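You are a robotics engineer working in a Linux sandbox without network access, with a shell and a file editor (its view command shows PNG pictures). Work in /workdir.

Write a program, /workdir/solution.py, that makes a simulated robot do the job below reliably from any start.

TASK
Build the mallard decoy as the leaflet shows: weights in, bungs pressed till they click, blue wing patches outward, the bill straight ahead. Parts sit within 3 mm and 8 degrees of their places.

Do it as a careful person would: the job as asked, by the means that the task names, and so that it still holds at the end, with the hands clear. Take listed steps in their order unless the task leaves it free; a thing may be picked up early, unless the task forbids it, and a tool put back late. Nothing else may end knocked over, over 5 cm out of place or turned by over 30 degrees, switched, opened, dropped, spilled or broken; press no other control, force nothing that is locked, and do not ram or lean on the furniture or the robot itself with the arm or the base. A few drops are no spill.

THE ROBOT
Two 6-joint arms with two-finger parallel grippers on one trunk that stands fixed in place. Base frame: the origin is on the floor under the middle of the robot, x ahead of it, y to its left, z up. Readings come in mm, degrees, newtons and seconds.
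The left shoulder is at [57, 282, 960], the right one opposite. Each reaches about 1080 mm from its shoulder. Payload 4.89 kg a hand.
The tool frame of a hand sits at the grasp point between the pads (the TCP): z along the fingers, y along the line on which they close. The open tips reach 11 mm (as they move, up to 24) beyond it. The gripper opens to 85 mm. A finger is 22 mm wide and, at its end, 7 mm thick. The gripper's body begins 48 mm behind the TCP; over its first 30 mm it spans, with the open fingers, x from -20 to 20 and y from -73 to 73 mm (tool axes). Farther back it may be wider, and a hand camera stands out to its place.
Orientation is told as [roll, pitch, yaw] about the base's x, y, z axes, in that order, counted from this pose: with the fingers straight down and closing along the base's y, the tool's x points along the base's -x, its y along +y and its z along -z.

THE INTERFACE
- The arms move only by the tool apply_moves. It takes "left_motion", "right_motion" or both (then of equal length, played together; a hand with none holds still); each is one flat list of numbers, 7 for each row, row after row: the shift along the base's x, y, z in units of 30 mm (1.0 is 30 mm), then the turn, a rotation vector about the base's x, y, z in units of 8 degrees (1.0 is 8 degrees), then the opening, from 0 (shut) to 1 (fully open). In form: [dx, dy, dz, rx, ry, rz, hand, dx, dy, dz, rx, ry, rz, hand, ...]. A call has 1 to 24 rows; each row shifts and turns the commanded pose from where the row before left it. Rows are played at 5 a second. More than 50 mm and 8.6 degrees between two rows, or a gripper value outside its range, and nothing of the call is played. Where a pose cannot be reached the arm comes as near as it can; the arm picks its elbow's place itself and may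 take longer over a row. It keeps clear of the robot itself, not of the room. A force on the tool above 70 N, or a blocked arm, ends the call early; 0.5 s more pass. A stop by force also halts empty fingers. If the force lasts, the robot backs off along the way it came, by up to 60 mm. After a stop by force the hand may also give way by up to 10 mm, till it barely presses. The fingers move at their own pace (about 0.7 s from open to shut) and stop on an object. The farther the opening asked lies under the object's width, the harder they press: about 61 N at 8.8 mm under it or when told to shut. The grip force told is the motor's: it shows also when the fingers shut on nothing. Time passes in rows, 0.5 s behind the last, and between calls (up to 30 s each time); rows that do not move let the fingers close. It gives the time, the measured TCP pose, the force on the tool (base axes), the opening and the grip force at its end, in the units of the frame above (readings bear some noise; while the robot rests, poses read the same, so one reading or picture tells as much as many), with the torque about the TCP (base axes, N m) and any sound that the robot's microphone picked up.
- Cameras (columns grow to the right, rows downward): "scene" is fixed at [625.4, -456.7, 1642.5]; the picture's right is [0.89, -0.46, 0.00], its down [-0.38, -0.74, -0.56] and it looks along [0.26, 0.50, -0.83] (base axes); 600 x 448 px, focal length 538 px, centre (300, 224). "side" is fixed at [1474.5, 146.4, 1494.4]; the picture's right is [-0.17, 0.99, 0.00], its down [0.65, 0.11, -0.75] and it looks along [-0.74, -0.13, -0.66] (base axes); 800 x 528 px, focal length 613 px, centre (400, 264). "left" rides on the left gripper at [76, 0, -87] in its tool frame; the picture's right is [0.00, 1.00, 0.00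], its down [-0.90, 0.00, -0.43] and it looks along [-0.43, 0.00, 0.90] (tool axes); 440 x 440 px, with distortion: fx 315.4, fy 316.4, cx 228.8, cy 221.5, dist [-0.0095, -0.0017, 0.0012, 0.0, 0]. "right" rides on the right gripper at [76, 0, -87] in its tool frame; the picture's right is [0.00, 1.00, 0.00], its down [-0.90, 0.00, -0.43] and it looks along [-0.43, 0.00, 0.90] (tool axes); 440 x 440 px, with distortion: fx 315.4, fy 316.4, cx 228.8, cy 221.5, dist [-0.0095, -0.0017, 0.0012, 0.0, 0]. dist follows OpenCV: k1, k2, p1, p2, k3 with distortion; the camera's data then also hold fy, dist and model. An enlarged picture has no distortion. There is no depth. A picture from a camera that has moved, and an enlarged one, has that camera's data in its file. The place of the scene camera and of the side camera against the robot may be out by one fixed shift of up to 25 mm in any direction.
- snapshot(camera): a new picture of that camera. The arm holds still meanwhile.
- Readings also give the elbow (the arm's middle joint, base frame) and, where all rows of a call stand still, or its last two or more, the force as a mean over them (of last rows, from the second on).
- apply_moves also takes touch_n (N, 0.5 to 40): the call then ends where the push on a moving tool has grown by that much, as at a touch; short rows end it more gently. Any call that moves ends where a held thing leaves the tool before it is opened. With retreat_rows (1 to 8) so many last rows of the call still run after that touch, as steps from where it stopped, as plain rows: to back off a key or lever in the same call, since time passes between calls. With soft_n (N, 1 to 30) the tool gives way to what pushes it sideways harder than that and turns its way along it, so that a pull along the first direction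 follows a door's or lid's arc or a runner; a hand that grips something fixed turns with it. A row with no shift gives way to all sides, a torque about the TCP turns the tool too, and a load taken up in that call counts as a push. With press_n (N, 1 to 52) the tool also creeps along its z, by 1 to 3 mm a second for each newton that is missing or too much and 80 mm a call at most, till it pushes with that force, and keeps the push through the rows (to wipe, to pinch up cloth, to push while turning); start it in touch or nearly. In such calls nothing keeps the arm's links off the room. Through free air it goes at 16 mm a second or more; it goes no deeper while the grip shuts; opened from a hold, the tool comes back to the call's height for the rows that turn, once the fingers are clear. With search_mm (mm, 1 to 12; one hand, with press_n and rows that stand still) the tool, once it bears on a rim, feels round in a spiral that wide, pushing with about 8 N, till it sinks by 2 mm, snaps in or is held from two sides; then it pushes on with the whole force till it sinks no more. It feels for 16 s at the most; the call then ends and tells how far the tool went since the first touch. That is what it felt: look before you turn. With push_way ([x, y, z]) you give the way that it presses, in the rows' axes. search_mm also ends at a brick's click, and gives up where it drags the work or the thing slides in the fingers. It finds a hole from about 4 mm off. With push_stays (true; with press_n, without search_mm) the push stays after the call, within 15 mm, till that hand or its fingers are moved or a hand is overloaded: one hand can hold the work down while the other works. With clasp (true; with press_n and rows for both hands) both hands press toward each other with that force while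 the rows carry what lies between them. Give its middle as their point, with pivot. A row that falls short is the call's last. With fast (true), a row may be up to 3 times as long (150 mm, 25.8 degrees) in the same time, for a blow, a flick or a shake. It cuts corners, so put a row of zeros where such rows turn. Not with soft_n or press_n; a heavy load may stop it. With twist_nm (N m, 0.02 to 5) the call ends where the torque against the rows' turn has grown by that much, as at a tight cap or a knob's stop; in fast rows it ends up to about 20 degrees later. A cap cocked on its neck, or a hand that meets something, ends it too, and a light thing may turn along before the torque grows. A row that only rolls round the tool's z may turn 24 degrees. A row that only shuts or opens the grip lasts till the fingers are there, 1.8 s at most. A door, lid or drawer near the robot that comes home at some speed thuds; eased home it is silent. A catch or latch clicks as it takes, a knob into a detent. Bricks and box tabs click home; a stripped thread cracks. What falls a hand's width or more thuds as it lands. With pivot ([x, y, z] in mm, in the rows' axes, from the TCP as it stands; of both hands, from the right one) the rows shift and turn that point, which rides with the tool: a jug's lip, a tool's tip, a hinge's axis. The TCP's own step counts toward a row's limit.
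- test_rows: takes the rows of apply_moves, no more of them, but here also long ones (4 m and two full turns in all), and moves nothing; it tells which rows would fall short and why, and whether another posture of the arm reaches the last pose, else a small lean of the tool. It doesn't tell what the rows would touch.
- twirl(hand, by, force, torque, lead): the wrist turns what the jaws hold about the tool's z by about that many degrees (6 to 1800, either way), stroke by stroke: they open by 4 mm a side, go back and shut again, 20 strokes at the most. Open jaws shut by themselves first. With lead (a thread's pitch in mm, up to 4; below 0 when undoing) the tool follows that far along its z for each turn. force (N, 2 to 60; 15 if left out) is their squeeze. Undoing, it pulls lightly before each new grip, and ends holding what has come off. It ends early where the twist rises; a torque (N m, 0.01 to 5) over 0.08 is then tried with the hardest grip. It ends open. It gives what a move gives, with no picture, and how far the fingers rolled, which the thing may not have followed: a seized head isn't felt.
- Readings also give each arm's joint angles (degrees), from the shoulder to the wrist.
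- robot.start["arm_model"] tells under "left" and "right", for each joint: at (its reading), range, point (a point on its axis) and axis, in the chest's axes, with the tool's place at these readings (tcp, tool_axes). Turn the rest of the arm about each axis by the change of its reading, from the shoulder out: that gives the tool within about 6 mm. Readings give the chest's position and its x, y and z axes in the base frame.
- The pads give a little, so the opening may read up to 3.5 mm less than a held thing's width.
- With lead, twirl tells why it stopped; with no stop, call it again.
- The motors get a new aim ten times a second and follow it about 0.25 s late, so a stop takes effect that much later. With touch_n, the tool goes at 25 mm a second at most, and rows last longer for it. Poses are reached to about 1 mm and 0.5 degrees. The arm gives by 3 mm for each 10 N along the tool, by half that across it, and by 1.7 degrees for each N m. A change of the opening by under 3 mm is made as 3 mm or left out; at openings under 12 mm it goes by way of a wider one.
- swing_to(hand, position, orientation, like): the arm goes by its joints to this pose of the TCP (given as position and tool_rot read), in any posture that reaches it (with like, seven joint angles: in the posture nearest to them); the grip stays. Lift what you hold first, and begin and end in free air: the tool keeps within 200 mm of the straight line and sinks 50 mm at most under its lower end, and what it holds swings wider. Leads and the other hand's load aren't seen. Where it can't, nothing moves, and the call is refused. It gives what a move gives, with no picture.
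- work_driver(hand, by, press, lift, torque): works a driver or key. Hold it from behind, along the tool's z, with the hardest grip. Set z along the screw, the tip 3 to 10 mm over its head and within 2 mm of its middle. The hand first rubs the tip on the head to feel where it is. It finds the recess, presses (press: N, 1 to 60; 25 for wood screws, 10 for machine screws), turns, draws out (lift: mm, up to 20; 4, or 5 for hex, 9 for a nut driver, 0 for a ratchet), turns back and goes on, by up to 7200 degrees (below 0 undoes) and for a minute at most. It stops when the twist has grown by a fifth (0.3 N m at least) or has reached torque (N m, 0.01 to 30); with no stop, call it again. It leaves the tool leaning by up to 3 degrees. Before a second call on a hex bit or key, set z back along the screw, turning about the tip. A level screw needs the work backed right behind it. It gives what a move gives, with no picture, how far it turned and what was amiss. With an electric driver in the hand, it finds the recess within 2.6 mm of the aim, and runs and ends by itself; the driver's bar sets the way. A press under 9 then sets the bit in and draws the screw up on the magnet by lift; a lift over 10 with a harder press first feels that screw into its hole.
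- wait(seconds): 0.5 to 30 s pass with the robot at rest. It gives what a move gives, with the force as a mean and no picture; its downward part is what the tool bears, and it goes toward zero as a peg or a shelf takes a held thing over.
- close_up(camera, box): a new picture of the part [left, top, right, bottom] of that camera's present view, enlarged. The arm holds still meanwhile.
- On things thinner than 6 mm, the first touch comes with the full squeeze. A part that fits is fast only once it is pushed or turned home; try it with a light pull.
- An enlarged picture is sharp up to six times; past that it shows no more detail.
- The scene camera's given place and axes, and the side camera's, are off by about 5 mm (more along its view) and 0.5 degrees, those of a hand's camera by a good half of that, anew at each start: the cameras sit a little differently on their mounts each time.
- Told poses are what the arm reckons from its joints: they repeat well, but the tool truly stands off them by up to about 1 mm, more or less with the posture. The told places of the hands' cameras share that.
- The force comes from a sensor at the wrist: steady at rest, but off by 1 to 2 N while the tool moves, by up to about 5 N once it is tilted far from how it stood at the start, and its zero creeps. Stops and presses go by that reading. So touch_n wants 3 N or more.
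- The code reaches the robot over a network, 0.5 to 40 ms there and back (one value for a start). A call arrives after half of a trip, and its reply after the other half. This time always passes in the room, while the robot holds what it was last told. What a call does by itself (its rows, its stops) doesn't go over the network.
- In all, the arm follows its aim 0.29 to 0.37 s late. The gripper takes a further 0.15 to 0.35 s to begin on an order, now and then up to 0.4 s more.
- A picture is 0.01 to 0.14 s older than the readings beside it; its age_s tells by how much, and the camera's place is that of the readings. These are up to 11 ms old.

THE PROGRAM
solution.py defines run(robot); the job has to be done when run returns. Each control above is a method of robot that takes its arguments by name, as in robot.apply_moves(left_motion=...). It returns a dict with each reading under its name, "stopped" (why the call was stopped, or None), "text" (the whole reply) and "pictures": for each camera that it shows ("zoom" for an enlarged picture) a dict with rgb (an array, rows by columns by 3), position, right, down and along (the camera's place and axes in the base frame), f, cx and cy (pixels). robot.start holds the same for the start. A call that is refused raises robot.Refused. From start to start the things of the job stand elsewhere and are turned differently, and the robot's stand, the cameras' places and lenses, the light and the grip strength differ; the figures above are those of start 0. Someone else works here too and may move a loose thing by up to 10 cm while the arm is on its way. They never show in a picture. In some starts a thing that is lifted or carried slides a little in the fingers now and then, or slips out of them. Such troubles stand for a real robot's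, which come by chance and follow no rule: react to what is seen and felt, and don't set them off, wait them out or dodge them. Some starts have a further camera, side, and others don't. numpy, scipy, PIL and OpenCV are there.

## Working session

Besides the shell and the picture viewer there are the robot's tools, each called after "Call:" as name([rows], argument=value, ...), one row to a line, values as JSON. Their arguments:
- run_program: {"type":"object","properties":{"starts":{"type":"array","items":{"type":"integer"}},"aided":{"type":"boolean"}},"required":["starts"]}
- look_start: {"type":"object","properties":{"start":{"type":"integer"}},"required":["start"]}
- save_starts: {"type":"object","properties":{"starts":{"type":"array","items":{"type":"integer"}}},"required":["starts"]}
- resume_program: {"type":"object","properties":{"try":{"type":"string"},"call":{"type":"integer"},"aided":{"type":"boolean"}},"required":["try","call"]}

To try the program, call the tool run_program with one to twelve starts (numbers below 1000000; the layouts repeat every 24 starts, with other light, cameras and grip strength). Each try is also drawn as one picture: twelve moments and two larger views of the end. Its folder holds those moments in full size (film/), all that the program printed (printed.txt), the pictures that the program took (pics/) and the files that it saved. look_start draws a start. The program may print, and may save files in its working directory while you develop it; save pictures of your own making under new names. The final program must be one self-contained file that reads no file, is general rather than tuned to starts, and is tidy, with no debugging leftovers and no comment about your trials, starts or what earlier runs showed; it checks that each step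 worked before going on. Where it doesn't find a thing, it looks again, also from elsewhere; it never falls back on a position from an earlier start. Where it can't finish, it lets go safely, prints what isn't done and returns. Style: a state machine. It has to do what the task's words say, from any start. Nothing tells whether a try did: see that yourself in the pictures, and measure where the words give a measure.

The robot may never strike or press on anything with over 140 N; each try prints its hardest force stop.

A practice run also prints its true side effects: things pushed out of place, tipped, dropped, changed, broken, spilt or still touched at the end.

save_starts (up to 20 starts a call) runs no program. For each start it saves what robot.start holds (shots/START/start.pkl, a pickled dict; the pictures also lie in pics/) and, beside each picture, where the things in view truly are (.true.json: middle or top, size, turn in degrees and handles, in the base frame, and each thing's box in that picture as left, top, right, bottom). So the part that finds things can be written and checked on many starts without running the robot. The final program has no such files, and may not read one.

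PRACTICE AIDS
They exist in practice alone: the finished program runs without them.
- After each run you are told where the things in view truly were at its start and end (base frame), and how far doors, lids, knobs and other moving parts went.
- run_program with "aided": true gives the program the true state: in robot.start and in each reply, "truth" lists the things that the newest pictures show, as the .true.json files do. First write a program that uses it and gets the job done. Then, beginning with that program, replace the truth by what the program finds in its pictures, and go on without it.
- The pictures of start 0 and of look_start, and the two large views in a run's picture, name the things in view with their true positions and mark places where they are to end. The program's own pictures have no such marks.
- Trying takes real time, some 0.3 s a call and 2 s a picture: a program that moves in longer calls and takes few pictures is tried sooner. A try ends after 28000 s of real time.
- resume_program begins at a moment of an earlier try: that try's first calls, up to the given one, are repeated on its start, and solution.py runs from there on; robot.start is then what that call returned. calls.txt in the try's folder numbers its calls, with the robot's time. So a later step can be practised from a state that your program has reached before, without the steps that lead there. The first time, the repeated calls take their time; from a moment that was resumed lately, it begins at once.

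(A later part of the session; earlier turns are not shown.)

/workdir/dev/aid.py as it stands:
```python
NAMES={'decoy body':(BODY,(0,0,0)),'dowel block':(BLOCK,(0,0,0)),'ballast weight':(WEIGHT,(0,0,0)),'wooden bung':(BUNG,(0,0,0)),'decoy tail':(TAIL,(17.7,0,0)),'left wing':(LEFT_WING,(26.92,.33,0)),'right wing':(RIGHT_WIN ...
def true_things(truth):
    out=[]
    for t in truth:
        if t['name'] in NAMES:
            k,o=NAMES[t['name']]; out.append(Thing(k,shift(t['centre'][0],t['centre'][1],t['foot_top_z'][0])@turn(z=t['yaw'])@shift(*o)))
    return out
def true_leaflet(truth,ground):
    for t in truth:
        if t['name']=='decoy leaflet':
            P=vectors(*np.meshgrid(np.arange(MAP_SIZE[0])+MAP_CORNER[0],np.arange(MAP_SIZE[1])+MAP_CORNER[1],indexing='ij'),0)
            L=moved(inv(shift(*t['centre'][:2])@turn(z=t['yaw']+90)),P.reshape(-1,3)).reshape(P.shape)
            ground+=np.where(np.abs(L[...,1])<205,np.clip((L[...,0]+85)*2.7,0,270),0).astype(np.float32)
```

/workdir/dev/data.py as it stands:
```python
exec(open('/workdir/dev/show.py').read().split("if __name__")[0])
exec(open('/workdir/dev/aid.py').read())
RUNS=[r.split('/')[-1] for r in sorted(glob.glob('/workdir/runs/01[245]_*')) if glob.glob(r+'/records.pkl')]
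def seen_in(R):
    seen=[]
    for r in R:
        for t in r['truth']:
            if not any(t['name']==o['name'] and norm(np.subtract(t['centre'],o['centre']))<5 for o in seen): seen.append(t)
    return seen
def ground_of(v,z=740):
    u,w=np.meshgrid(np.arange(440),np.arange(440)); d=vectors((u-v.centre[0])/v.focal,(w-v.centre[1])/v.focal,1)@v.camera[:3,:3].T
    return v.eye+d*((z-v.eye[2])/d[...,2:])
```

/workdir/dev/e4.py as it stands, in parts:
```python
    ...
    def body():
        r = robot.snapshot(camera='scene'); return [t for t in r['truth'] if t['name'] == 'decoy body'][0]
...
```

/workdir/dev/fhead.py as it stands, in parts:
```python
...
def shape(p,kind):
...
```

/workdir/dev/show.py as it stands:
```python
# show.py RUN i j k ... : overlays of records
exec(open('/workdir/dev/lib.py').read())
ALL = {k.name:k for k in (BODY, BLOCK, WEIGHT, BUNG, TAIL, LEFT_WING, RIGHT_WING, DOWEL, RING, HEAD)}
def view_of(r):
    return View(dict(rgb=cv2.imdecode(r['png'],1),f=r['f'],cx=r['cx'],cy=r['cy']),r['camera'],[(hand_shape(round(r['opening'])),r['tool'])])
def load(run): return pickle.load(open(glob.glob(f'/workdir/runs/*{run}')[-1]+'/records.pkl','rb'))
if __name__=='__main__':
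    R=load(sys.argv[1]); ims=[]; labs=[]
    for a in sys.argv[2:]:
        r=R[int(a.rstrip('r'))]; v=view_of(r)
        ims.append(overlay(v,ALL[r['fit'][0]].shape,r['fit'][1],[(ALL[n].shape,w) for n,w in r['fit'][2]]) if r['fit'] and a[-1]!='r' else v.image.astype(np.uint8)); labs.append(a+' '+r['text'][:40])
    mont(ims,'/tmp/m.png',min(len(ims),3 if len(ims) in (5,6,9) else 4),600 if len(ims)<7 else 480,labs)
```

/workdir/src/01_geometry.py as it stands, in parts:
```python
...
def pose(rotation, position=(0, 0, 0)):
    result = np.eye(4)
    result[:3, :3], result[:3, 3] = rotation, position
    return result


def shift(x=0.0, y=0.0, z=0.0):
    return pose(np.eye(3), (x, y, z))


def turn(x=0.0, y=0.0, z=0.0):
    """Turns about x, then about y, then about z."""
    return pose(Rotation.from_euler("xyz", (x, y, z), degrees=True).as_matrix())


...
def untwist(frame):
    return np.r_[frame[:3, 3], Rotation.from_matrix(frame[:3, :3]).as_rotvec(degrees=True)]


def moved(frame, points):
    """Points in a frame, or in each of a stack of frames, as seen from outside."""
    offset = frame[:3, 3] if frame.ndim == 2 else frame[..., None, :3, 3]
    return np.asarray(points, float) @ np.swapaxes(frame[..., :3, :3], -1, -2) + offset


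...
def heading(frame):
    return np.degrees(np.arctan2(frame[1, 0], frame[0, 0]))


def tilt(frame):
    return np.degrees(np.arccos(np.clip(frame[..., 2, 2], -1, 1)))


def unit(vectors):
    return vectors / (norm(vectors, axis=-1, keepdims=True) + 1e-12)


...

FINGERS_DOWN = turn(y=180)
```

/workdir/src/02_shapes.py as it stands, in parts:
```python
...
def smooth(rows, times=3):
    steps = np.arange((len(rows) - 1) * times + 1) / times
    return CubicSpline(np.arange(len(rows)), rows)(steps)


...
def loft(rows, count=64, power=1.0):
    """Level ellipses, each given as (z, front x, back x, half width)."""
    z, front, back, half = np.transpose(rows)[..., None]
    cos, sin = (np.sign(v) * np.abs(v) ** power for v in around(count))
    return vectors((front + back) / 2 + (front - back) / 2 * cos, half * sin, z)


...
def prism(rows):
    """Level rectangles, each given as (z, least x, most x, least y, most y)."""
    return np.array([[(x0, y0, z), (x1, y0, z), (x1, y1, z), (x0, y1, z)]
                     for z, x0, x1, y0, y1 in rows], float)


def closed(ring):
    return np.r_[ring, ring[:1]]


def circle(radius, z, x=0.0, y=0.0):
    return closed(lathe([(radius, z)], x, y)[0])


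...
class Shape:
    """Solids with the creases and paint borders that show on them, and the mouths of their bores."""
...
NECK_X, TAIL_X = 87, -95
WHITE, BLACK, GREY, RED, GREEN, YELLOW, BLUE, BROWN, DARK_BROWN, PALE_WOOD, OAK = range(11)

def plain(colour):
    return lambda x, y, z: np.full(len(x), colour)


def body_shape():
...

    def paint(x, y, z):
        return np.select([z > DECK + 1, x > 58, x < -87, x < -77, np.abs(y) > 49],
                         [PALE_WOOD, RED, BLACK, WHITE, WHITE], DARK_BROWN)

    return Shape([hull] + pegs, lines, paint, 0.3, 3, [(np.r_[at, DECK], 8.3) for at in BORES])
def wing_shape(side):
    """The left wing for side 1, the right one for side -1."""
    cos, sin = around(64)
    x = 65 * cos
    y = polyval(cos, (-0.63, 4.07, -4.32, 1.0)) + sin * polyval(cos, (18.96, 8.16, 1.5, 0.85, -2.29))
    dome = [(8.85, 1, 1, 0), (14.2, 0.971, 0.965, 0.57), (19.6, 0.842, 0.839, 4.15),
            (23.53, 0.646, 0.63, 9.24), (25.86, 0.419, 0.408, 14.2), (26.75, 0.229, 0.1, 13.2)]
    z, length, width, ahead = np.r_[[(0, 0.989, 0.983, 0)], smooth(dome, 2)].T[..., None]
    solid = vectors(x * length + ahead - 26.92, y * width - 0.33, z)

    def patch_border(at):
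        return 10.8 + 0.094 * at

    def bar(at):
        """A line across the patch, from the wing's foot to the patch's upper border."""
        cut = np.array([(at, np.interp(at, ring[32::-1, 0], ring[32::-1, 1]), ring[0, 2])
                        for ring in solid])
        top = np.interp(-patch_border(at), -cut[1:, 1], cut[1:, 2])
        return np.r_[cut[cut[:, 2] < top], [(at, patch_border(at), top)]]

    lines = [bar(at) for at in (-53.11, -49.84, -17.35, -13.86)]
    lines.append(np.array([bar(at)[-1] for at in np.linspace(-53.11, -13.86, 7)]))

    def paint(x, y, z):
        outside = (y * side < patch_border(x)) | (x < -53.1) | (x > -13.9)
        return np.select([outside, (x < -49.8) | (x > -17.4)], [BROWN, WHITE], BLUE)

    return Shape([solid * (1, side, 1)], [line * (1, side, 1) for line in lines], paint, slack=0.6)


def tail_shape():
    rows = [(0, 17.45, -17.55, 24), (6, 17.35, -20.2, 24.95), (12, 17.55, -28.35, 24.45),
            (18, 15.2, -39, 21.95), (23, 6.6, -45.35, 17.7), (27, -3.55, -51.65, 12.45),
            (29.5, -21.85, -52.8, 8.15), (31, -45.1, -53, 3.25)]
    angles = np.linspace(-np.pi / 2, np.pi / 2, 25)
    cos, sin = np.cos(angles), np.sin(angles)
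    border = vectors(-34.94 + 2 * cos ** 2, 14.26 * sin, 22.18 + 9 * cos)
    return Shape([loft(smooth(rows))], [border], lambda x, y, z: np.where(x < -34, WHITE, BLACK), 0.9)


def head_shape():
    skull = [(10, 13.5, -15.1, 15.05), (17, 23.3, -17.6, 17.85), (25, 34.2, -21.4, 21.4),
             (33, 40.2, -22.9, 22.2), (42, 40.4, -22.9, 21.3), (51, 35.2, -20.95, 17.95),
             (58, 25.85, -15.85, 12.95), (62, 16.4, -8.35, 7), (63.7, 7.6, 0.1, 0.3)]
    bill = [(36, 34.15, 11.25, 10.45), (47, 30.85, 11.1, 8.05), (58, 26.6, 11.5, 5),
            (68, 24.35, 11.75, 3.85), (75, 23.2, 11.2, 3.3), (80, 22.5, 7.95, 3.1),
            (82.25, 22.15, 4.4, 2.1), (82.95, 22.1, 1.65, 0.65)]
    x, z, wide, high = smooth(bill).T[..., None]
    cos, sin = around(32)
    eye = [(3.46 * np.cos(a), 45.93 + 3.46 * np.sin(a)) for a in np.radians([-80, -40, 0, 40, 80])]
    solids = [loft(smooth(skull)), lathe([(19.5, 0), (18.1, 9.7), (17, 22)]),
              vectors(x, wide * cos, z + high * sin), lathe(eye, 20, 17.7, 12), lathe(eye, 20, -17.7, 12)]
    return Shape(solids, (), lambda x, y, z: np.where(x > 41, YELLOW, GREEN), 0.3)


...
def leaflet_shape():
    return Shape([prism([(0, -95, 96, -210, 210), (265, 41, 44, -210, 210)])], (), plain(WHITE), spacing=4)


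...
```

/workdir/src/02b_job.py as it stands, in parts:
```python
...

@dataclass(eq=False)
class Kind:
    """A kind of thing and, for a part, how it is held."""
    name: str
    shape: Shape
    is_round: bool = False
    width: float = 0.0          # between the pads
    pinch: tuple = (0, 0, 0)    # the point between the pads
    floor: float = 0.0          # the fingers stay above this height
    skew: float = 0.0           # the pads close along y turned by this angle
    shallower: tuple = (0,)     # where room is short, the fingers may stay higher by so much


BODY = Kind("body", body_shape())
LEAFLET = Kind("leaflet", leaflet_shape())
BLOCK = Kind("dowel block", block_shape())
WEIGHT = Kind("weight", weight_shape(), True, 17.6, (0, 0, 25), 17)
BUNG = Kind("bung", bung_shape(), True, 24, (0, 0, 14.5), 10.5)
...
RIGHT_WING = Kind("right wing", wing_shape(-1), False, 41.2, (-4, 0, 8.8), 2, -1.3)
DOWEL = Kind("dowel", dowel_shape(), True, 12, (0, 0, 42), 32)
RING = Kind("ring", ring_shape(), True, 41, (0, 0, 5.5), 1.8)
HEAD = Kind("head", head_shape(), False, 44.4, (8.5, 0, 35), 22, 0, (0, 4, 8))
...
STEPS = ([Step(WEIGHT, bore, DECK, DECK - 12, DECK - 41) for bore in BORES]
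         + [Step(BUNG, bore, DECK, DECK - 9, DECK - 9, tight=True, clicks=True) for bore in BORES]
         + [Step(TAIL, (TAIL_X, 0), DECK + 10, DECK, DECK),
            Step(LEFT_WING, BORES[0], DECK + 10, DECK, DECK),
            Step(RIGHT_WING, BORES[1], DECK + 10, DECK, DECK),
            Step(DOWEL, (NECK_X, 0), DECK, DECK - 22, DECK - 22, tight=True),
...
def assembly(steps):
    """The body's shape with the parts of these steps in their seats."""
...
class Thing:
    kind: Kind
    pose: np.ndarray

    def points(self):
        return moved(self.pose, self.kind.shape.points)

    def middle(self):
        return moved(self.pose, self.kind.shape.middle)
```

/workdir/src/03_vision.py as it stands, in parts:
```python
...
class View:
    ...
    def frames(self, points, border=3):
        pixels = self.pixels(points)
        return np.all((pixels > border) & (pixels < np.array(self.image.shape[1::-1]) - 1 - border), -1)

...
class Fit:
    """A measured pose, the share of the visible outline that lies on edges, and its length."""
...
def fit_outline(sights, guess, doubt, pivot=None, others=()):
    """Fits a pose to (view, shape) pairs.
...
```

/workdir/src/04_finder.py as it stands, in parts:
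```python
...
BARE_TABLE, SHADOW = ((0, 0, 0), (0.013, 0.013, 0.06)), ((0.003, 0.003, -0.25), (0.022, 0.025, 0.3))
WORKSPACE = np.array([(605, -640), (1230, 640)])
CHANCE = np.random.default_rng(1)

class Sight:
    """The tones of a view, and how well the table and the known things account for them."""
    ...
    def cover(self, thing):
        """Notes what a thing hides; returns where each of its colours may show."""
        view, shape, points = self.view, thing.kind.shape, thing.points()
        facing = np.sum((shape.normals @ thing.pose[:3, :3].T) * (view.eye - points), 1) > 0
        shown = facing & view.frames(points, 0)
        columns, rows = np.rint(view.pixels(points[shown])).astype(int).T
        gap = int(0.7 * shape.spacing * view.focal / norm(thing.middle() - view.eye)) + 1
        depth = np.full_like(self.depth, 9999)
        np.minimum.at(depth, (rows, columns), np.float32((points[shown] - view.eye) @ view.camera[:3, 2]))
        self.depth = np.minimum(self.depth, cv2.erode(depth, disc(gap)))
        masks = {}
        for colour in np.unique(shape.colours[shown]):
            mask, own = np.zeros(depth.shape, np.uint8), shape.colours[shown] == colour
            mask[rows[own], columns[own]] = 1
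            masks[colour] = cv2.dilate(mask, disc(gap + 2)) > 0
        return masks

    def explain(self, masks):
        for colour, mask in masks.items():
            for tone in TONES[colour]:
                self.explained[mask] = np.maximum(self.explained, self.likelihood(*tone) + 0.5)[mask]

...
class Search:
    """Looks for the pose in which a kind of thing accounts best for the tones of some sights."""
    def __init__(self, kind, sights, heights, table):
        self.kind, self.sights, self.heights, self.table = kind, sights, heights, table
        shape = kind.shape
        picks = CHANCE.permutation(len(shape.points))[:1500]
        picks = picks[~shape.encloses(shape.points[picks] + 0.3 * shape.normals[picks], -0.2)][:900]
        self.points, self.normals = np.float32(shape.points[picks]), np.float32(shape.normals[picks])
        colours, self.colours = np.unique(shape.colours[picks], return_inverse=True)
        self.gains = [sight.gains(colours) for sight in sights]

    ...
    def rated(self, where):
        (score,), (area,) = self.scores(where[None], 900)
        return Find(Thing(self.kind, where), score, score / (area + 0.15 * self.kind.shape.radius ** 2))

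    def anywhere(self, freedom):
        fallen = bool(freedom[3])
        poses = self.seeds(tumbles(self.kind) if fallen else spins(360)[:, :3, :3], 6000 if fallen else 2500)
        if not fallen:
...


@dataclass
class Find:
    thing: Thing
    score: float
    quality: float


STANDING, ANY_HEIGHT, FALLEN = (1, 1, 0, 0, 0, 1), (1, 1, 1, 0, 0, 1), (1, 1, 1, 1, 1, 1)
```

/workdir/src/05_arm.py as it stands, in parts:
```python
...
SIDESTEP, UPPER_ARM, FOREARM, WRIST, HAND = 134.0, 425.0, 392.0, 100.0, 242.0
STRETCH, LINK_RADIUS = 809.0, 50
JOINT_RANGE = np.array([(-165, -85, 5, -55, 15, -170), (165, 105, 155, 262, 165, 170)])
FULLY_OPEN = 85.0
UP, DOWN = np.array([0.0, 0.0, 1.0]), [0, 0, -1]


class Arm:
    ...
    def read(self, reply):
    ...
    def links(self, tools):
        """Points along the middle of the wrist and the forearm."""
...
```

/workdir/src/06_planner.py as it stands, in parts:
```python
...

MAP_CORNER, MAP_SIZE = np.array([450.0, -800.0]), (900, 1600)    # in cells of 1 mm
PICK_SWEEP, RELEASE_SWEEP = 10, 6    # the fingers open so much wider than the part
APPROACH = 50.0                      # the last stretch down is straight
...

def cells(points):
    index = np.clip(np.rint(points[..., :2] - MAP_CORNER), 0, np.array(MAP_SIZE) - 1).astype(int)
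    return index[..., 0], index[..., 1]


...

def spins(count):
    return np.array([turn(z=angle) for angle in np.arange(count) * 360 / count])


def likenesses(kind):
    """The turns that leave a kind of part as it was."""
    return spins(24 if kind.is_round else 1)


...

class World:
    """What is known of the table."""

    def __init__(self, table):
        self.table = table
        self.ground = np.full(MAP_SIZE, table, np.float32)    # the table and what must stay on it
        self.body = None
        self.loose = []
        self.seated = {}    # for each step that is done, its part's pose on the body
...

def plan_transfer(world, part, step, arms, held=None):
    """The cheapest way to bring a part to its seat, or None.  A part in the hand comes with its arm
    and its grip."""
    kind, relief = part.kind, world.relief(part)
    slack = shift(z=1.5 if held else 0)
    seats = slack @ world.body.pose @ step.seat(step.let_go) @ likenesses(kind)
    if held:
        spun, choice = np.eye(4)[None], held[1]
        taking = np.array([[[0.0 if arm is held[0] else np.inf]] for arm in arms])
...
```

View /tmp/m.png

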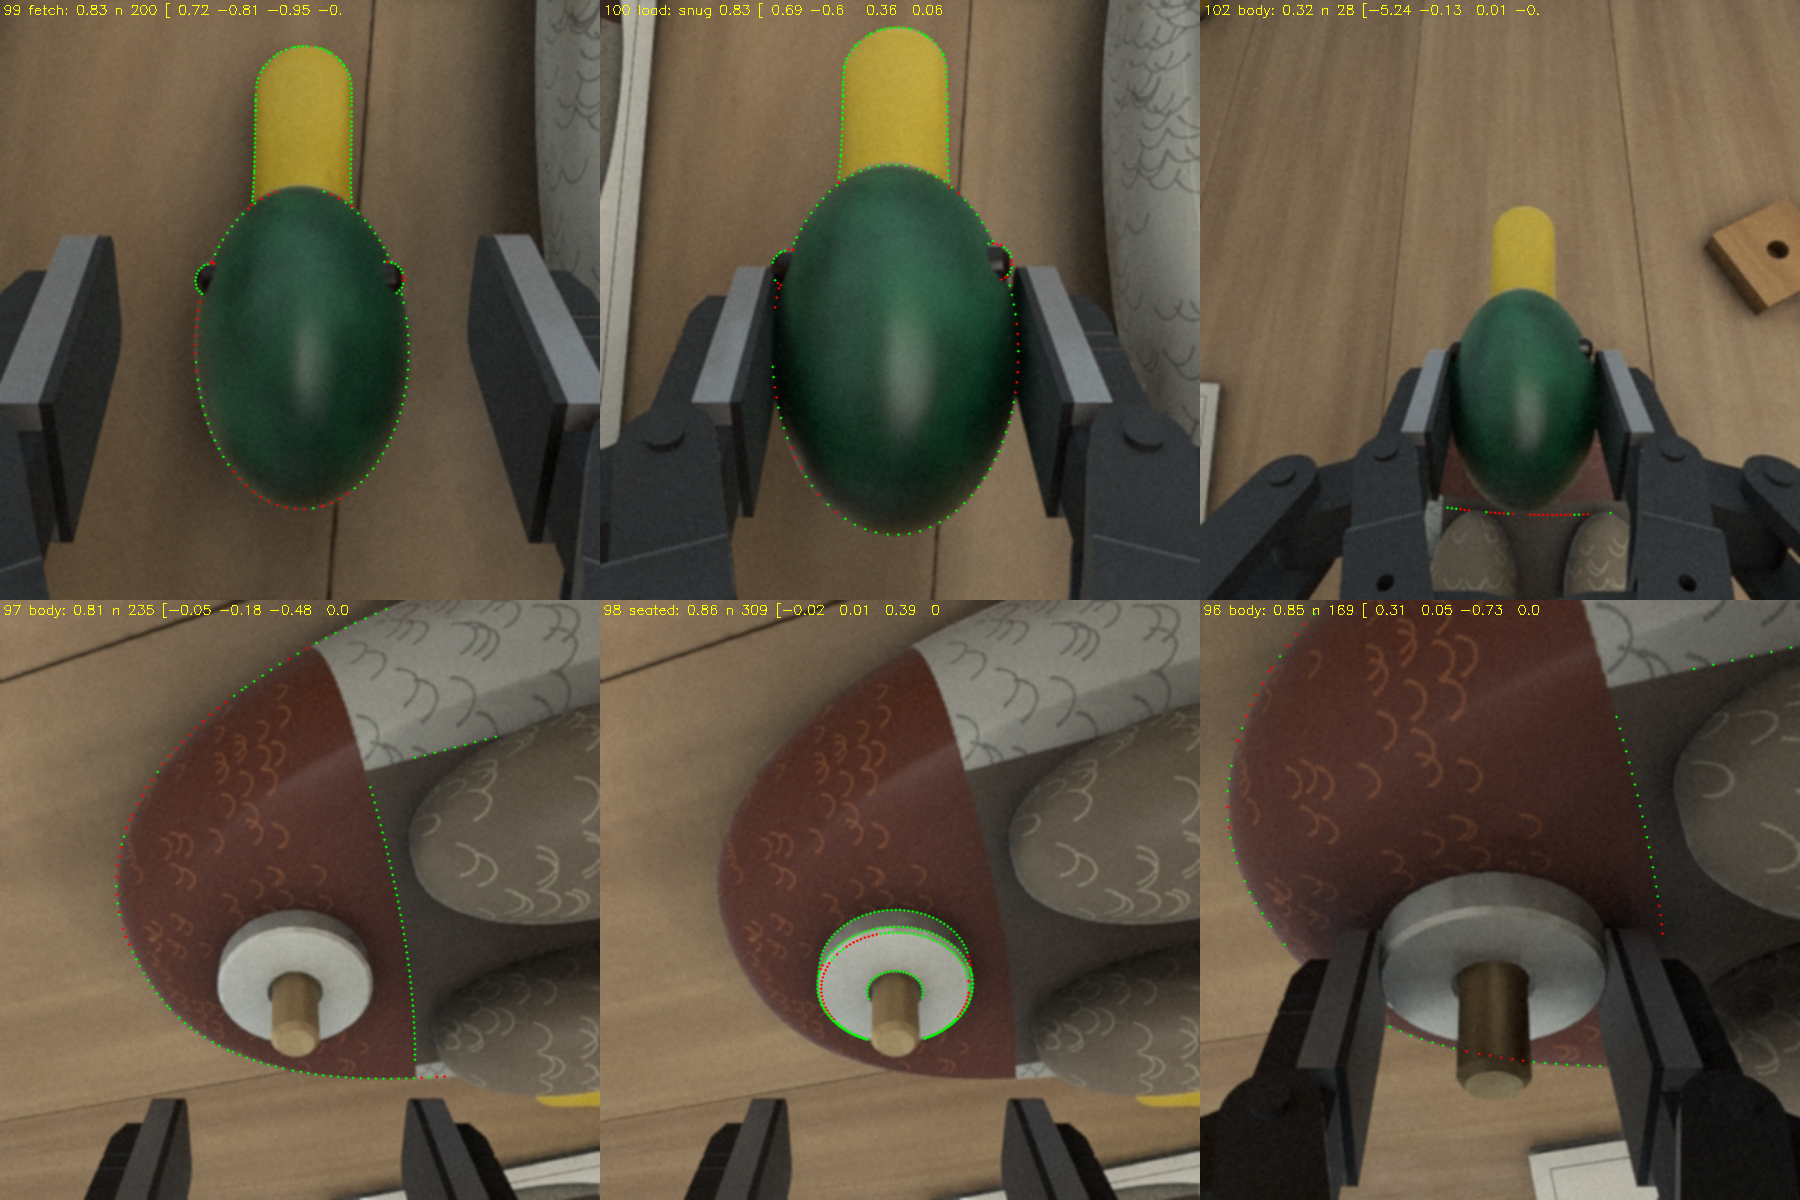

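```bash
cd /workdir && cp -r src src_v1 && python3 - <<'E'
import re
def sub(path, a, b):
    s=open(path).read(); assert s.count(a)==1,(path,a,s.count(a)); open(path,'w').write(s.replace(a,b))
S='src/02_shapes.py'
sub(S,"WHITE, BLACK, GREY, RED, GREEN, YELLOW, BLUE, BROWN, DARK_BROWN, PALE_WOOD, OAK = range(11)","UNKNOWN, WHITE, BLACK, GREY, RED, GREEN, YELLOW, BLUE, BROWN, DARK_BROWN, PALE_WOOD, OAK = range(12)")
sub(S,"""    return Shape([prism([(0, -95, 96, -210, 210), (265, 41, 44, -210, 210)])], (), plain(WHITE), spacing=4)""",
"""    def paint(x, y, z):
        return np.where((x < 0.52 * z - 94) & (z < 130), WHITE, UNKNOWN)

    return Shape([prism([(0, -95, 96, -210, 210), (265, 41, 44, -210, 210)])], (), paint, spacing=4)""")
sub(S,"""    lines.append(np.array([bar(at)[-1] for at in np.linspace(-53.11, -13.86, 7)]))
""","""    lines.append(np.array([bar(at)[-1] for at in np.linspace(-53.11, -13.86, 7)]))
    lines += [circle(12.6, 0), circle(4.6, 0, -50, -4), closed(solid[0])]
""")
sub(S,"""    return Shape([loft(smooth(rows))], [border], lambda""","""    socket = closed(prism([(0, -6, 6, -6, 6)])[0])
    return Shape([loft(smooth(rows))], [border, socket], lambda""")
sub(S,"return Shape(solids, (), lambda x, y, z: np.where(x > 41, YELLOW, GREEN), 0.3)","return Shape(solids, [circle(6.5, 0)], lambda x, y, z: np.where(x > 41, YELLOW, GREEN), 0.3)")
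sub(S,", closed(solid[0])]","]")
sub('src/01_geometry.py',"def unit(vectors):","def spins(count):\n    return np.array([turn(z=angle) for angle in np.arange(count) * 360 / count])\n\n\ndef unit(vectors):")
sub('src/01_geometry.py',"FINGERS_DOWN = turn(y=180)","UP, FINGERS_DOWN = np.array([0.0, 0.0, 1.0]), turn(y=180)")
J='src/02b_job.py'
sub(J,"""    is_round: bool = False
""","""    is_round: bool = False
""")
sub(J,"""fingers may stay higher by so much
""","""fingers may stay higher by so much
    is_reversible: bool = False
""")
sub(J,"(0, 0, 25), 17)","(0, 0, 25), 17, is_reversible=True)")
sub(J,"(0, 0, 42), 32)","(0, 0, 42), 32, is_reversible=True)")
sub(J,"(0, 0, 5.5), 1.8)","(0, 0, 5.5), 1.8, is_reversible=True)")
sub(J,"""    pose: np.ndarray

    def points""","""    pose: np.ndarray
    is_sure: bool = True    # else it has to be examined before it is taken

    def points""")
E
cat > src/03b_world.py <<'E'


# ---------------------------------------------------------------------------------- the table

MAP_CORNER, MAP_SIZE = np.array([450.0, -800.0]), (900, 1600)    # in cells of 1 mm
WORKSPACE = np.array([(612, -615), (1230, 640)])
BENCH_HEIGHT, RAIL_HEIGHT, RAIL_DISTANCE, LINK_RADIUS = 740.0, 290, 645, 50


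def cells(points):
    index = np.clip(np.rint(points[..., :2] - MAP_CORNER), 0, np.array(MAP_SIZE) - 1).astype(int)
    return index[..., 0], index[..., 1]


def disc(radius):
    return cv2.getStructuringElement(cv2.MORPH_ELLIPSE, (2 * radius + 1,) * 2)


class Relief:
    """How high things stand over each spot of the table, widened by more and more."""

    def __init__(self, table, things):
        heights = np.full(MAP_SIZE, table, np.float32)
        heights[:, np.abs(np.arange(MAP_SIZE[1]) + MAP_CORNER[1]) > RAIL_DISTANCE] += RAIL_HEIGHT
        for thing in things:
            points = thing.points()
            np.maximum.at(heights, cells(points), points[:, 2].astype(np.float32))
        self.tight = cv2.morphologyEx(cv2.dilate(heights, disc(2)), cv2.MORPH_CLOSE, disc(2))
        self.roomy = cv2.dilate(heights, disc(7))
        self.broad = cv2.dilate(self.roomy, np.ones((2 * LINK_RADIUS - 19,) * 2, np.uint8))

    def crowding(self, tools, points):
        """A cost for hands that stand close to something; infinite for those that touch it."""
        behind = points[:, 2].max() - points[:, 2]
        costs = [np.zeros(0)]
        for first in range(0, len(tools), 100):
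            spread = moved(tools[first:first + 100], points)
            at, heights = cells(spread), spread[..., 2] - 1.2
            room = (heights - self.tight[at] - 0.01 * behind).min(1)
            spare = (heights - self.roomy[at] - 0.07 * behind).min(1)
            costs.append(np.where(room > 0, np.clip(-spare / 3, 0, 3), np.inf))
        return np.concatenate(costs)

    def strikes(self, links):
        return np.any(links[..., 2] - LINK_RADIUS < self.broad[cells(links)], -1)


class World:
    """What is known of the table."""

    def __init__(self):
        self.table, self.levels = BENCH_HEIGHT, []
        self.body = None
        self.fixtures = []    # what has to stay where it is
        self.loose = []
        self.seated = {}      # for each step that is done, its part's pose on the body

    def level(self, height):
        """Takes in one more measure of the table's height."""
        self.levels.append(height)
        rise = np.median(self.levels) - self.table
        self.table += rise
        for thing in self.fixtures + self.loose:
            thing.pose = shift(z=rise) @ thing.pose

    def on_body(self, frame):
        return inv(self.body.pose) @ frame

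    def things(self, *without):
        """All things but the named ones; a seated part is named by its step."""
        fitted = [Thing(step.kind, self.body.pose @ where) for step, where in self.seated.items() if step not in without]
        return [thing for thing in [self.body] + self.fixtures + self.loose if thing and thing not in without] + fitted

    def blockers(self, *without):
        return [(thing.kind.shape, thing.pose) for thing in self.things(*without)]

    def relief(self, *without):
        return Relief(self.table, self.things(*without))

    def ceiling(self):
        """Above this height the hand and its load pass over the decoy and the parts."""
        tops = [thing.points()[:, 2].max() for thing in self.things(*self.fixtures)]
        return max([self.table + 75] + tops) + 25
E
python3 - <<'E'
def sub(path, a, b):
    s=open(path).read(); assert s.count(a)==1,(path,a,s.count(a)); open(path,'w').write(s.replace(a,b))
F='/workdir/src/04_finder.py'
sub(F,"WORKSPACE = np.array([(605, -640), (1230, 640)])\n","STANDING, ANY_HEIGHT, FALLEN = (1, 1, 0, 0, 0, 1), (1, 1, 1, 0, 0, 1), (1, 1, 1, 1, 1, 1)    # freedoms\n")
sub(F,"""        masks = {}
        for colour""","""        if thing.kind is LEAFLET:
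            self.usable &= cv2.erode(depth, disc(gap + 8)) > 9000
            return {}
        masks = {}
        for colour""")
sub(F,"""        picks = CHANCE.permutation(len(shape.points))[:1500]
""","""        picks = CHANCE.permutation(np.flatnonzero(shape.colours != UNKNOWN))[:1500]
""")
s=open(F).read(); s=s[:s.index("@dataclass\nclass Find")]+'''@dataclass
class Find:
    thing: Thing
    score: float
    quality: float


def polished(views, shape, thing, doubt, others=()):
    """The outline fit for a thing that was found by its tones."""
    sights = [(view, shape) for view in views if view.frames(thing.points()[::20]).mean() > 0.15]
    return fit_outline(sights, thing.pose, doubt, shift(*thing.middle()), others) if sights else Fit(thing.pose)


def tidied(kind, where):
    """Of the poses in which a round part looks the same, the most upright one, its y level."""
    if kind.is_reversible and tilt(where) > 90:
        where = where @ end_over_end(kind)
    return where @ turn(z=np.degrees(np.arctan2(where[2, 1], where[2, 0]))) if kind.is_round and tilt(where) > 1 else where


class Finder:
    """Finds things in some views, one after the other, each in the pixels that are still unaccounted for."""

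    def __init__(self, views, table, known=()):
        self.views, self.table, self.known = views, table, list(known)
        self.sights = [Sight(view, table, known) for view in views]

    def search(self, kind):
        return Search(kind, self.sights, Relief(self.table, self.known).tight, self.table)

    def claim(self, thing):
        self.known.append(thing)
        for sight in self.sights:
            sight.explain(sight.cover(thing))

    def best(self, kind, may_lie):
        search = self.search(kind)
        find = search.anywhere(STANDING)
        if may_lie:
            fallen = search.anywhere(FALLEN)
            fallen.thing.is_sure = False
            find = fallen if fallen.score > 1.1 * find.score else find
        return find

    def parts(self, kinds, may_lie):
        """The parts that can be found; of two that lay claim to one spot, the better fit has it."""
        wanted, found = Counter(kinds), []
        finds = {kind: self.best(kind, may_lie) for kind in wanted}
        while finds:
            kind = max(finds, key=lambda each: finds[each].score)
            find = finds.pop(kind)
            if find.quality < 0.3:
                continue
            if self.search(kind).rated(find.thing.pose).score > 0.8 * find.score:
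                note(f"found {kind.name} q {find.quality:.2f} s {find.score:.0f} at {find.thing.middle()} tilt {tilt(find.thing.pose):.0f} {find.thing.is_sure}")  # dev
                find.thing.pose = tidied(kind, find.thing.pose)
                self.claim(find.thing)
                found.append(find.thing)
                wanted[kind] -= 1
            if wanted[kind]:
                finds[kind] = self.best(kind, may_lie)
        return found


def find_body(world, views):
    """Puts the body where the views show it; tells whether they do."""
    known = bool(world.levels)
    find = Finder(views, world.table, world.fixtures).search(BODY).anywhere(STANDING if known else ANY_HEIGHT)
    doubt = (4, 4, 0.7 if known else 5, 0, 0, 2)
    fit = polished(views, assembly(tuple(world.seated)), find.thing, doubt)
    note(f"body found q {find.quality:.2f} support {fit.support:.2f} n {fit.count} at {untwist(fit.pose)} from {untwist(find.thing.pose)}")  # dev
    if fit.support < 0.5 or fit.count < 50:
        return False
    world.body = Thing(BODY, fit.pose)
    if not known:
        world.level(fit.pose[2, 3])
    return True


def find_leaflet(world, views):
    find = Finder(views, world.table, [world.body]).search(LEAFLET).anywhere(STANDING)
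    fit = polished(views, LEAFLET.shape, find.thing, (15, 15, 0, 0, 0, 4))
    note(f"leaflet q {find.quality:.2f} support {fit.support:.2f} n {fit.count} at {untwist(fit.pose)} from {untwist(find.thing.pose)}")  # dev
    return [Thing(LEAFLET, fit.pose)] if find.quality > 0.15 else []


def take_stock(world, views, may_lie):
    """Fills the world with what the views show; tells whether nothing is missing."""
    if not find_body(world, views):
        return False
    world.loose = []
    world.fixtures = [thing for thing in world.fixtures if thing.kind is LEAFLET] or find_leaflet(world, views)
    finder = Finder(views, world.table, world.things())
    blocks = finder.parts([BLOCK], may_lie=False)
    kinds = [step.kind for step in STEPS if step not in world.seated]
    world.fixtures += blocks
    world.loose = finder.parts(kinds, may_lie)
    for block, part in product(blocks, world.loose):
        if part.kind is DOWEL and norm((part.middle() - block.middle())[:2]) < 8 and tilt(part.pose) < 25:
            part.pose, part.is_sure = block.pose @ shift(z=6), True
    return len(world.loose) == len(kinds)
'''
open(F,'w').write(s)
sub('/workdir/src/02b_job.py','''@dataclass(eq=False)
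class Step:''','''def end_over_end(kind):
    return shift(*2 * kind.shape.middle) @ turn(y=180)


@dataclass(eq=False)
class Step:''')
sub('/workdir/src/05_arm.py',"STRETCH, LINK_RADIUS = 809.0, 50\n","STRETCH = 809.0\n")
sub('/workdir/src/05_arm.py',"UP, DOWN = np.array([0.0, 0.0, 1.0]), [0, 0, -1]\n","DOWN = [0, 0, -1]\n")
P='/workdir/src/06_planner.py'
s=open(P).read()
s=s[:s.index("MAP_CORNER")]+s[s.index("PICK_SWEEP, RELEASE"):s.index("def cells")]+s[s.index("@dataclass\nclass Grips"):s.index("def spins")]+s[s.index("def likenesses"):s.index("class World")]+s[s.index("def plan_transfer"):]
open(P,'w').write(s)
E
cat >> dev/lib.py <<'E'
VERBOSE=False
def note(text,*a,**k):
    if VERBOSE: print('   ',text)
E
cat > /tmp/t2.py <<'E'
exec(open('/workdir/dev/data.py').read())
VERBOSE=len(sys.argv)>2
for run in (RUNS[int(sys.argv[1])::2] if len(sys.argv[1])==1 else [sys.argv[1]]):
    R=load(run); S=[r for r in R if r['text'].startswith('survey')][:6]
    seen=seen_in(S); T=true_things(seen); V=[view_of(r) for r in S]
    t=[t for t in seen if 'leaf' in t['name']][0]; T.append(Thing(LEAFLET,shift(*t['centre'][:2],740)@turn(z=t['yaw']+90)))
    t0=time.time(); w=World(); ok=take_stock(w,V,False); out=[f'{run} {ok} {time.time()-t0:.1f}s z{w.table-740:.1f}']
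    for th in w.things():
        k=th.kind; tt=min([t for t in T if t.kind is k],key=lambda t:norm(t.middle()-th.middle()))
        a=(heading(th.pose)-heading(tt.pose)+180)%360-180; a=0 if k.is_round else (a+45)%90-45 if k is BLOCK else a
        out.append(f'{k.name[:5]} {norm((tt.middle()-th.middle())[:2]):.1f}'+('' if k.is_round else f'/{a:.0f}'))
    print(' | '.join(out),flush=True)
E
export OMP_NUM_THREADS=1; (python3 /tmp/t2.py 0 > /tmp/a0.txt 2>&1 &  python3 /tmp/t2.py 1 > /tmp/a1.txt 2>&1; wait); cat /tmp/a0.txt /tmp/a1.txt
```

```text
012_start14 False 8.9s z-0.4 | body 1.2/-0 | leafl 1.2/0 | dowel 0.5/-1 | head 0.2/1 | tail 1.1/1 | right 3.5/2 | left  3.6/-0 | ring 0.8 | bung 0.7 | weigh 1.1 | bung 1.7 | weigh 1.2
012_start5 False 9.1s z-0.8 | body 1.1/-0 | leafl 3.5/0 | dowel 0.7/0 | tail 1.5/-1 | right 1.6/-3 | left  2.0/-1 | head 1.0/-1 | ring 1.7 | bung 2.1 | bung 1.9 | weigh 1.5 | weigh 2.0
014_start0 False 8.9s z-0.7 | body 1.8/-0 | leafl 8.1/-0 | dowel 0.4/-1 | head 0.8/-0 | right 1.5/-1 | left  2.9/1 | tail 1.7/1 | ring 0.5 | bung 0.7 | bung 0.9 | weigh 1.2 | weigh 0.7
014_start2 True 9.2s z0.0 | body 0.5/-0 | leafl 1.1/0 | dowel 0.1/-2 | head 0.8/2 | right 0.8/-1 | left  2.0/2 | tail 1.5/-2 | ring 0.6 | bung 1.4 | bung 1.3 | dowel 0.1 | weigh 0.9 | weigh 1.6
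015_start30 False 8.3s z-0.6 | body 1.1/-0 | leafl 1.4/0 | dowel 1.5/1 | head 1.6/1 | right 3.9/2 | left  3.9/-1 | tail 1.7/-4 | ring 1.3 | bung 1.9 | bung 1.4 | weigh 1.8 | weigh 0.8
015_start32 True 9.3s z-0.4 | body 0.3/-0 | leafl 11.3/0 | dowel 1.6/1 | head 1.9/-1 | right 2.2/-2 | tail 0.6/2 | left  3.1/-1 | bung 1.1 | ring 2.5 | bung 1.1 | weigh 1.3 | weigh 0.6 | dowel 1.6
015_start35 True 8.3s z0.1 | body 0.9/0 | leafl 1.9/-0 | dowel 1.2/0 | head 1.7/1 | right 1.4/-2 | left  1.1/1 | tail 0.5/-2 | ring 1.0 | bung 0.6 | weigh 0.7 | weigh 0.9 | bung 1.9 | dowel 1.2
015_start37 False 8.6s z-0.4 | body 0.9/0 | leafl 3.1/0 | dowel 0.2/0 | head 0.1/-0 | tail 1.6/2 | right 2.1/-2 | left  1.8/-0 | ring 0.6 | bung 0.3 | bung 1.2 | weigh 0.6 | weigh 0.8
015_start40 False 8.2s z-1.2 | body 0.8/0 | leafl 0.7/0 | dowel 1.4/1 | tail 1.2/-1 | head 1.3/1 | left  3.4/-2 | right 3.2/3 | ring 0.8 | weigh 0.9 | bung 0.8 | weigh 1.2 | bung 1.2
015_start42 True 7.8s z-1.1 | body 2.4/0 | leafl 5.6/0 | dowel 0.4/-2 | left  4.0/-0 | right 0.7/-3 | head 2.4/0 | tail 1.9/0 | ring 1.8 | bung 0.9 | bung 0.4 | weigh 1.4 | weigh 0.5 | dowel 0.4
012_start4 False 9.3s z-0.1 | body 0.0/0 | leafl 0.9/-0 | dowel 1.0/-2 | tail 1.2/-0 | right 0.5/-1 | head 2.0/1 | left  2.6/0 | ring 1.5 | bung 0.6 | weigh 0.6 | weigh 0.9 | bung 2.7
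012_start9 False 8.8s z-2.9 | body 1.6/0 | leafl 2.3/-0 | dowel 3.7/1 | left  5.8/-2 | tail 0.9/-1 | head 2.7/-1 | right 3.2/-3 | ring 0.6 | bung 2.4 | bung 0.2 | weigh 1.6 | weigh 3.5
014_start1 True 8.8s z1.8 | body 0.5/-0 | leafl 0.7/-0 | dowel 1.0/1 | tail 1.1/-1 | head 0.8/1 | right 2.7/-0 | left  3.1/3 | bung 0.2 | bung 1.0 | weigh 0.6 | ring 1.1 | weigh 0.5 | dowel 1.0
014_start3 True 8.7s z-0.6 | body 1.3/-0 | leafl 2.2/-0 | dowel 1.3/1 | head 2.3/-2 | tail 2.5/-1 | right 0.8/-4 | left  1.7/-4 | bung 2.0 | bung 2.2 | ring 2.5 | weigh 1.8 | weigh 3.2 | dowel 1.3
015_start31 True 9.6s z0.3 | body 2.0/-0 | leafl 1.1/-0 | dowel 2.0/-1 | head 0.2/2 | left  1.1/0 | tail 1.0/-2 | right 1.3/-1 | ring 0.3 | bung 1.4 | bung 1.9 | weigh 1.7 | weigh 1.8 | dowel 2.0
015_start34 False 8.7s z2.3 | body 1.4/0 | leafl 0.6/-0 | dowel 1.5/0 | head 0.5/0 | right 2.0/-0 | tail 0.2/0 | left  1.5/-2 | bung 0.8 | ring 1.2 | bung 1.1 | weigh 1.1 | weigh 0.4
015_start36 True 8.2s z-0.0 | body 0.8/-0 | leafl 2.1/-0 | dowel 0.7/-0 | head 0.8/-1 | right 1.2/-2 | left  2.0/-1 | tail 1.2/4 | ring 1.3 | bung 1.2 | bung 1.0 | weigh 1.3 | dowel 0.7 | weigh 1.2
015_start39 True 9.1s z-0.4 | body 0.6/0 | leafl 1.5/-0 | dowel 0.1/-0 | right 3.0/1 | head 1.1/-1 | tail 1.6/1 | left  2.5/1 | bung 1.1 | ring 1.1 | bung 0.7 | weigh 0.4 | weigh 0.8 | dowel 0.1
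015_start41 True 8.4s z1.0 | body 1.8/-0 | leafl 0.9/0 | dowel 3.5/2 | right 2.1/-1 | head 4.1/0 | left  2.8/0 | tail 1.0/-0 | ring 1.1 | bung 2.2 | bung 2.2 | weigh 1.7 | weigh 1.8 | dowel 3.5
015_start43 False 7.9s z-1.5 | body 0.6/-0 | leafl 6.9/-0 | dowel 1.6/0 | head 0.8/0 | tail 0.9/1 | right 2.1/-2 | left  3.2/-2 | ring 0.6 | bung 1.3 | bung 2.0 | weigh 2.4 | weigh 2.6
```

```bash
cd /workdir && cat > /tmp/t3.py <<'E'
exec(open('/workdir/dev/data.py').read())
for run in RUNS[int(sys.argv[1])::2]:
    R=load(run); A=[r for r in R if r['text'].startswith('survey')]
    for S in ([A[:6],A[6:12]] if run.startswith('015') and len(A)>=12 else [A[:6]]):
        seen=seen_in(S); V=[view_of(r) for r in S]; T=true_things(seen)
        d=[t for t in seen if t['name']=='neck dowel']; there=bool(d) and abs(d[0]['centre'][2]-771)<2
        f=Finder(V,740,[t for t in T if t.kind is BODY]); b=f.parts([BLOCK],False)[0]
        fb=polished(V,BLOCK.shape,b,(3,3,1,0,0,3))
        r=f.search(DOWEL).rated(fb.pose@shift(z=6)); th=Thing(DOWEL,fb.pose@shift(z=6))
        fit=polished(V,DOWEL.shape,th,(1,1,1,0,0,0),[(BLOCK.shape,fb.pose)])
        print(run,there,f'block {fb.support:.2f} q {r.quality:.2f} s {r.score:.0f} support {fit.support:.2f} n {fit.count}',flush=True)
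E
export OMP_NUM_THREADS=1; (python3 /tmp/t3.py 0 > /tmp/a0.txt 2>&1 &  python3 /tmp/t3.py 1 > /tmp/a1.txt 2>&1; wait); cat /tmp/a0.txt /tmp/a1.txt | sort -k2,2
```

```text
015_start31 False block 0.84 q -0.67 s -410 support 0.21 n 58
015_start32 False block 0.93 q -0.67 s -476 support 0.12 n 59
015_start34 False block 0.61 q -0.68 s -393 support 0.22 n 59
015_start35 False block 0.82 q -0.67 s -334 support 0.24 n 59
015_start36 False block 0.95 q -0.66 s -296 support 0.19 n 57
015_start37 False block 0.68 q -0.73 s -772 support 0.16 n 117
015_start39 False block 0.91 q -0.75 s -806 support 0.28 n 109
015_start40 False block 0.90 q -0.76 s -835 support 0.17 n 92
015_start41 False block 0.86 q -0.72 s -406 support 0.17 n 59
015_start43 False block 0.81 q -0.74 s -668 support 0.19 n 72
012_start14 True block 0.90 q 0.21 s 125 support 0.67 n 60
012_start4 True block 0.87 q 0.22 s 141 support 0.83 n 59
012_start5 True block 0.85 q 0.37 s 381 support 0.79 n 117
012_start9 True block 0.95 q 0.17 s 70 support 0.67 n 33
014_start0 True block 0.89 q 0.14 s 41 support 0.78 n 37
014_start1 True block 0.94 q 0.28 s 203 support 0.64 n 73
014_start2 True block 0.91 q 0.45 s 474 support 0.83 n 76
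014_start3 True block 0.83 q 0.39 s 163 support 0.72 n 36
015_start30 True block 0.81 q 0.16 s 154 support 0.81 n 115
015_start30 True block 0.86 q 0.13 s 127 support 0.74 n 116
015_start31 True block 0.86 q 0.49 s 294 support 0.86 n 58
015_start32 True block 0.90 q 0.38 s 266 support 0.85 n 59
015_start34 True block 0.64 q 0.11 s 64 support 0.63 n 59
015_start35 True block 0.82 q 0.33 s 150 support 0.80 n 59
015_start36 True block 0.94 q 0.36 s 164 support 0.81 n 57
015_start37 True block 0.68 q 0.20 s 207 support 0.69 n 118
015_start39 True block 0.90 q 0.41 s 426 support 0.79 n 114
015_start40 True block 0.90 q 0.32 s 357 support 0.82 n 93
015_start41 True block 0.86 q 0.32 s 183 support 0.86 n 59
015_start42 True block 0.88 q 0.47 s 263 support 0.88 n 64
015_start42 True block 0.92 q 0.42 s 238 support 0.92 n 60
015_start43 True block 0.90 q 0.17 s 151 support 0.78 n 72
```

```bash
cd /workdir && python3 - <<'E'
F='/workdir/src/04_finder.py'
s=open(F).read()
a=s.index("    blocks = finder.parts([BLOCK]")
s=s[:a]+'''    kinds = [step.kind for step in STEPS if step not in world.seated]
    for block in finder.parts([BLOCK], may_lie=False):
        world.fixtures.append(block)
        dowel = finder.search(DOWEL).rated(block.pose @ shift(z=6))
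        if DOWEL in kinds and dowel.quality > -0.2:
            kinds.remove(DOWEL)
            finder.claim(dowel.thing)
            world.loose.append(dowel.thing)
    found = finder.parts(kinds, may_lie)
    world.loose += found
    return len(found) == len(kinds)
'''
open(F,'w').write(s)
E
cat > /tmp/t4.py <<'E'
exec(open('/workdir/dev/data.py').read())
VERBOSE=len(sys.argv)>2
RS=[r for r in RUNS if r.startswith('015')]
for run in (RS[int(sys.argv[1])::2] if len(sys.argv[1])==1 else [sys.argv[1]]):
    R=load(run); A=[r for r in R if r['text'].startswith('survey')]
    if len(A)<12: continue
    w=World(); take_stock(w,[view_of(r) for r in A[:6]],False)
    S=A[6:12]; seen=seen_in(S); V=[view_of(r) for r in S]
    t0=time.time(); ok=take_stock(w,V,True); out=[f'{run} {ok} {time.time()-t0:.1f}s']
    for t in seen:
        if t['name'] not in NAMES or NAMES[t['name']][0] in (BODY,BLOCK): continue
        k=NAMES[t['name']][0]; c=[p for p in w.loose if p.kind is k]
        if not c: out.append(f"{k.name[:5]} MISSING t{t['tilt']} {t['centre']}"); continue
        th=min(c,key=lambda p:norm(p.middle()-t['centre'])); tt=t['tilt']; tt=min(tt,180-tt) if k.is_reversible else tt
        d=norm(th.middle()-t['centre']); bad=d>6 or abs(tt-tilt(th.pose))>15
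        out.append(f"{'**' if bad else ''}{k.name[:5]} {d:.0f} t{tt}/{tilt(th.pose):.0f}{'' if th.is_sure else '?'}")
    print(' | '.join(out),flush=True)
E
export OMP_NUM_THREADS=1; (python3 /tmp/t4.py 0 > /tmp/a0.txt 2>&1 &  python3 /tmp/t4.py 1 > /tmp/a1.txt 2>&1; wait); cat /tmp/a0.txt /tmp/a1.txt
```

```text
015_start30 False 12.1s | weigh 1 t90/82? | left  MISSING t161 [805.0, -1.0, 750.0] | weigh 2 t0/0 | right 2 t0/0 | tail 2 t39/47? | dowel 3 t0/0 | ring 3 t0/9? | head 3 t75/83? | **bung 4 t70/123? | **bung 4 t70/36?
015_start32 True 11.6s | weigh 2 t90/89? | left  3 t0/0 | weigh 1 t0/0 | right 3 t162/153? | **tail 22 t170/38? | dowel 2 t0/1? | ring 2 t0/4? | **head 9 t107/109? | **bung 1 t90/65? | **bung 4 t0/162?
015_start35 True 11.2s | weigh 2 t0/3? | left  2 t0/0 | weigh 1 t0/0 | right 3 t0/0 | tail 0 t0/0 | dowel 2 t90/87? | ring 2 t0/4? | **head 6 t18/0 | **bung 4 t70/127? | bung 2 t70/78?
015_start37 True 12.0s | weigh 2 t0/13? | **left  187 t161/18? | weigh 1 t0/0 | **right 185 t169/0 | **tail 3 t170/0 | dowel 1 t90/89? | ring 0 t0/0 | head 3 t83/83? | **bung 13 t90/109? | **bung 3 t180/163?
015_start40 True 10.8s | weigh 1 t90/82? | **left  7 t0/0 | weigh 2 t0/0 | **right 5 t162/125? | **tail 3 t171/38? | dowel 2 t90/88? | ring 1 t0/3? | head 2 t83/85? | **bung 2 t90/126? | **bung 5 t180/6?
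015_start42 True 11.6s | **weigh 354 t0/0 | **left  17 t161/84? | weigh 1 t0/0 | right 4 t0/0 | tail 2 t0/0 | dowel 1 t0/0 | ring 2 t0/13? | head 4 t83/90? | bung 2 t180/167? | **bung 2 t70/172?
015_start31 True 12.9s | weigh 1 t90/89? | **left  291 t14/23? | weigh 1 t0/0 | **right 276 t162/57? | tail 2 t0/0 | dowel 3 t90/86? | ring 1 t0/9? | head 4 t83/88? | **bung 3 t180/80? | **bung 5 t180/158?
015_start34 False 12.5s | weigh 4 t90/85? | left  MISSING t154 [821.0, -96.0, 753.0] | weigh 2 t0/0 | **right 139 t166/27? | tail 2 t0/0 | dowel 4 t90/89? | ring 5 t0/4? | **head 37 t83/33? | **bung 4 t70/167? | **bung 7 t70/125?
015_start36 False 12.4s | weigh 2 t90/82? | **left  6 t154/126? | weigh 1 t0/0 | right 3 t0/0 | tail 3 t39/41? | dowel 4 t90/82? | ring 2 t0/1? | head 4 t83/83? | **bung 5 t0/160? | **bung 403 t180/160?
015_start39 True 11.9s
015_start41 True 11.4s | weigh 2 t90/89? | left  2 t0/0 | weigh 2 t0/0 | right 3 t162/169? | tail 1 t0/0 | dowel 3 t90/89? | **ring 3 t0/26? | head 2 t165/164? | **bung 4 t180/75? | bung 2 t0/0
015_start43 True 12.4s | **weigh 4 t67/82? | left  4 t0/10? | weigh 3 t0/0 | right 4 t0/0 | **tail 2 t170/34? | dowel 2 t0/0 | ring 1 t0/3? | head 1 t83/94? | **bung 3 t180/87? | **bung 2 t90/127?
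```

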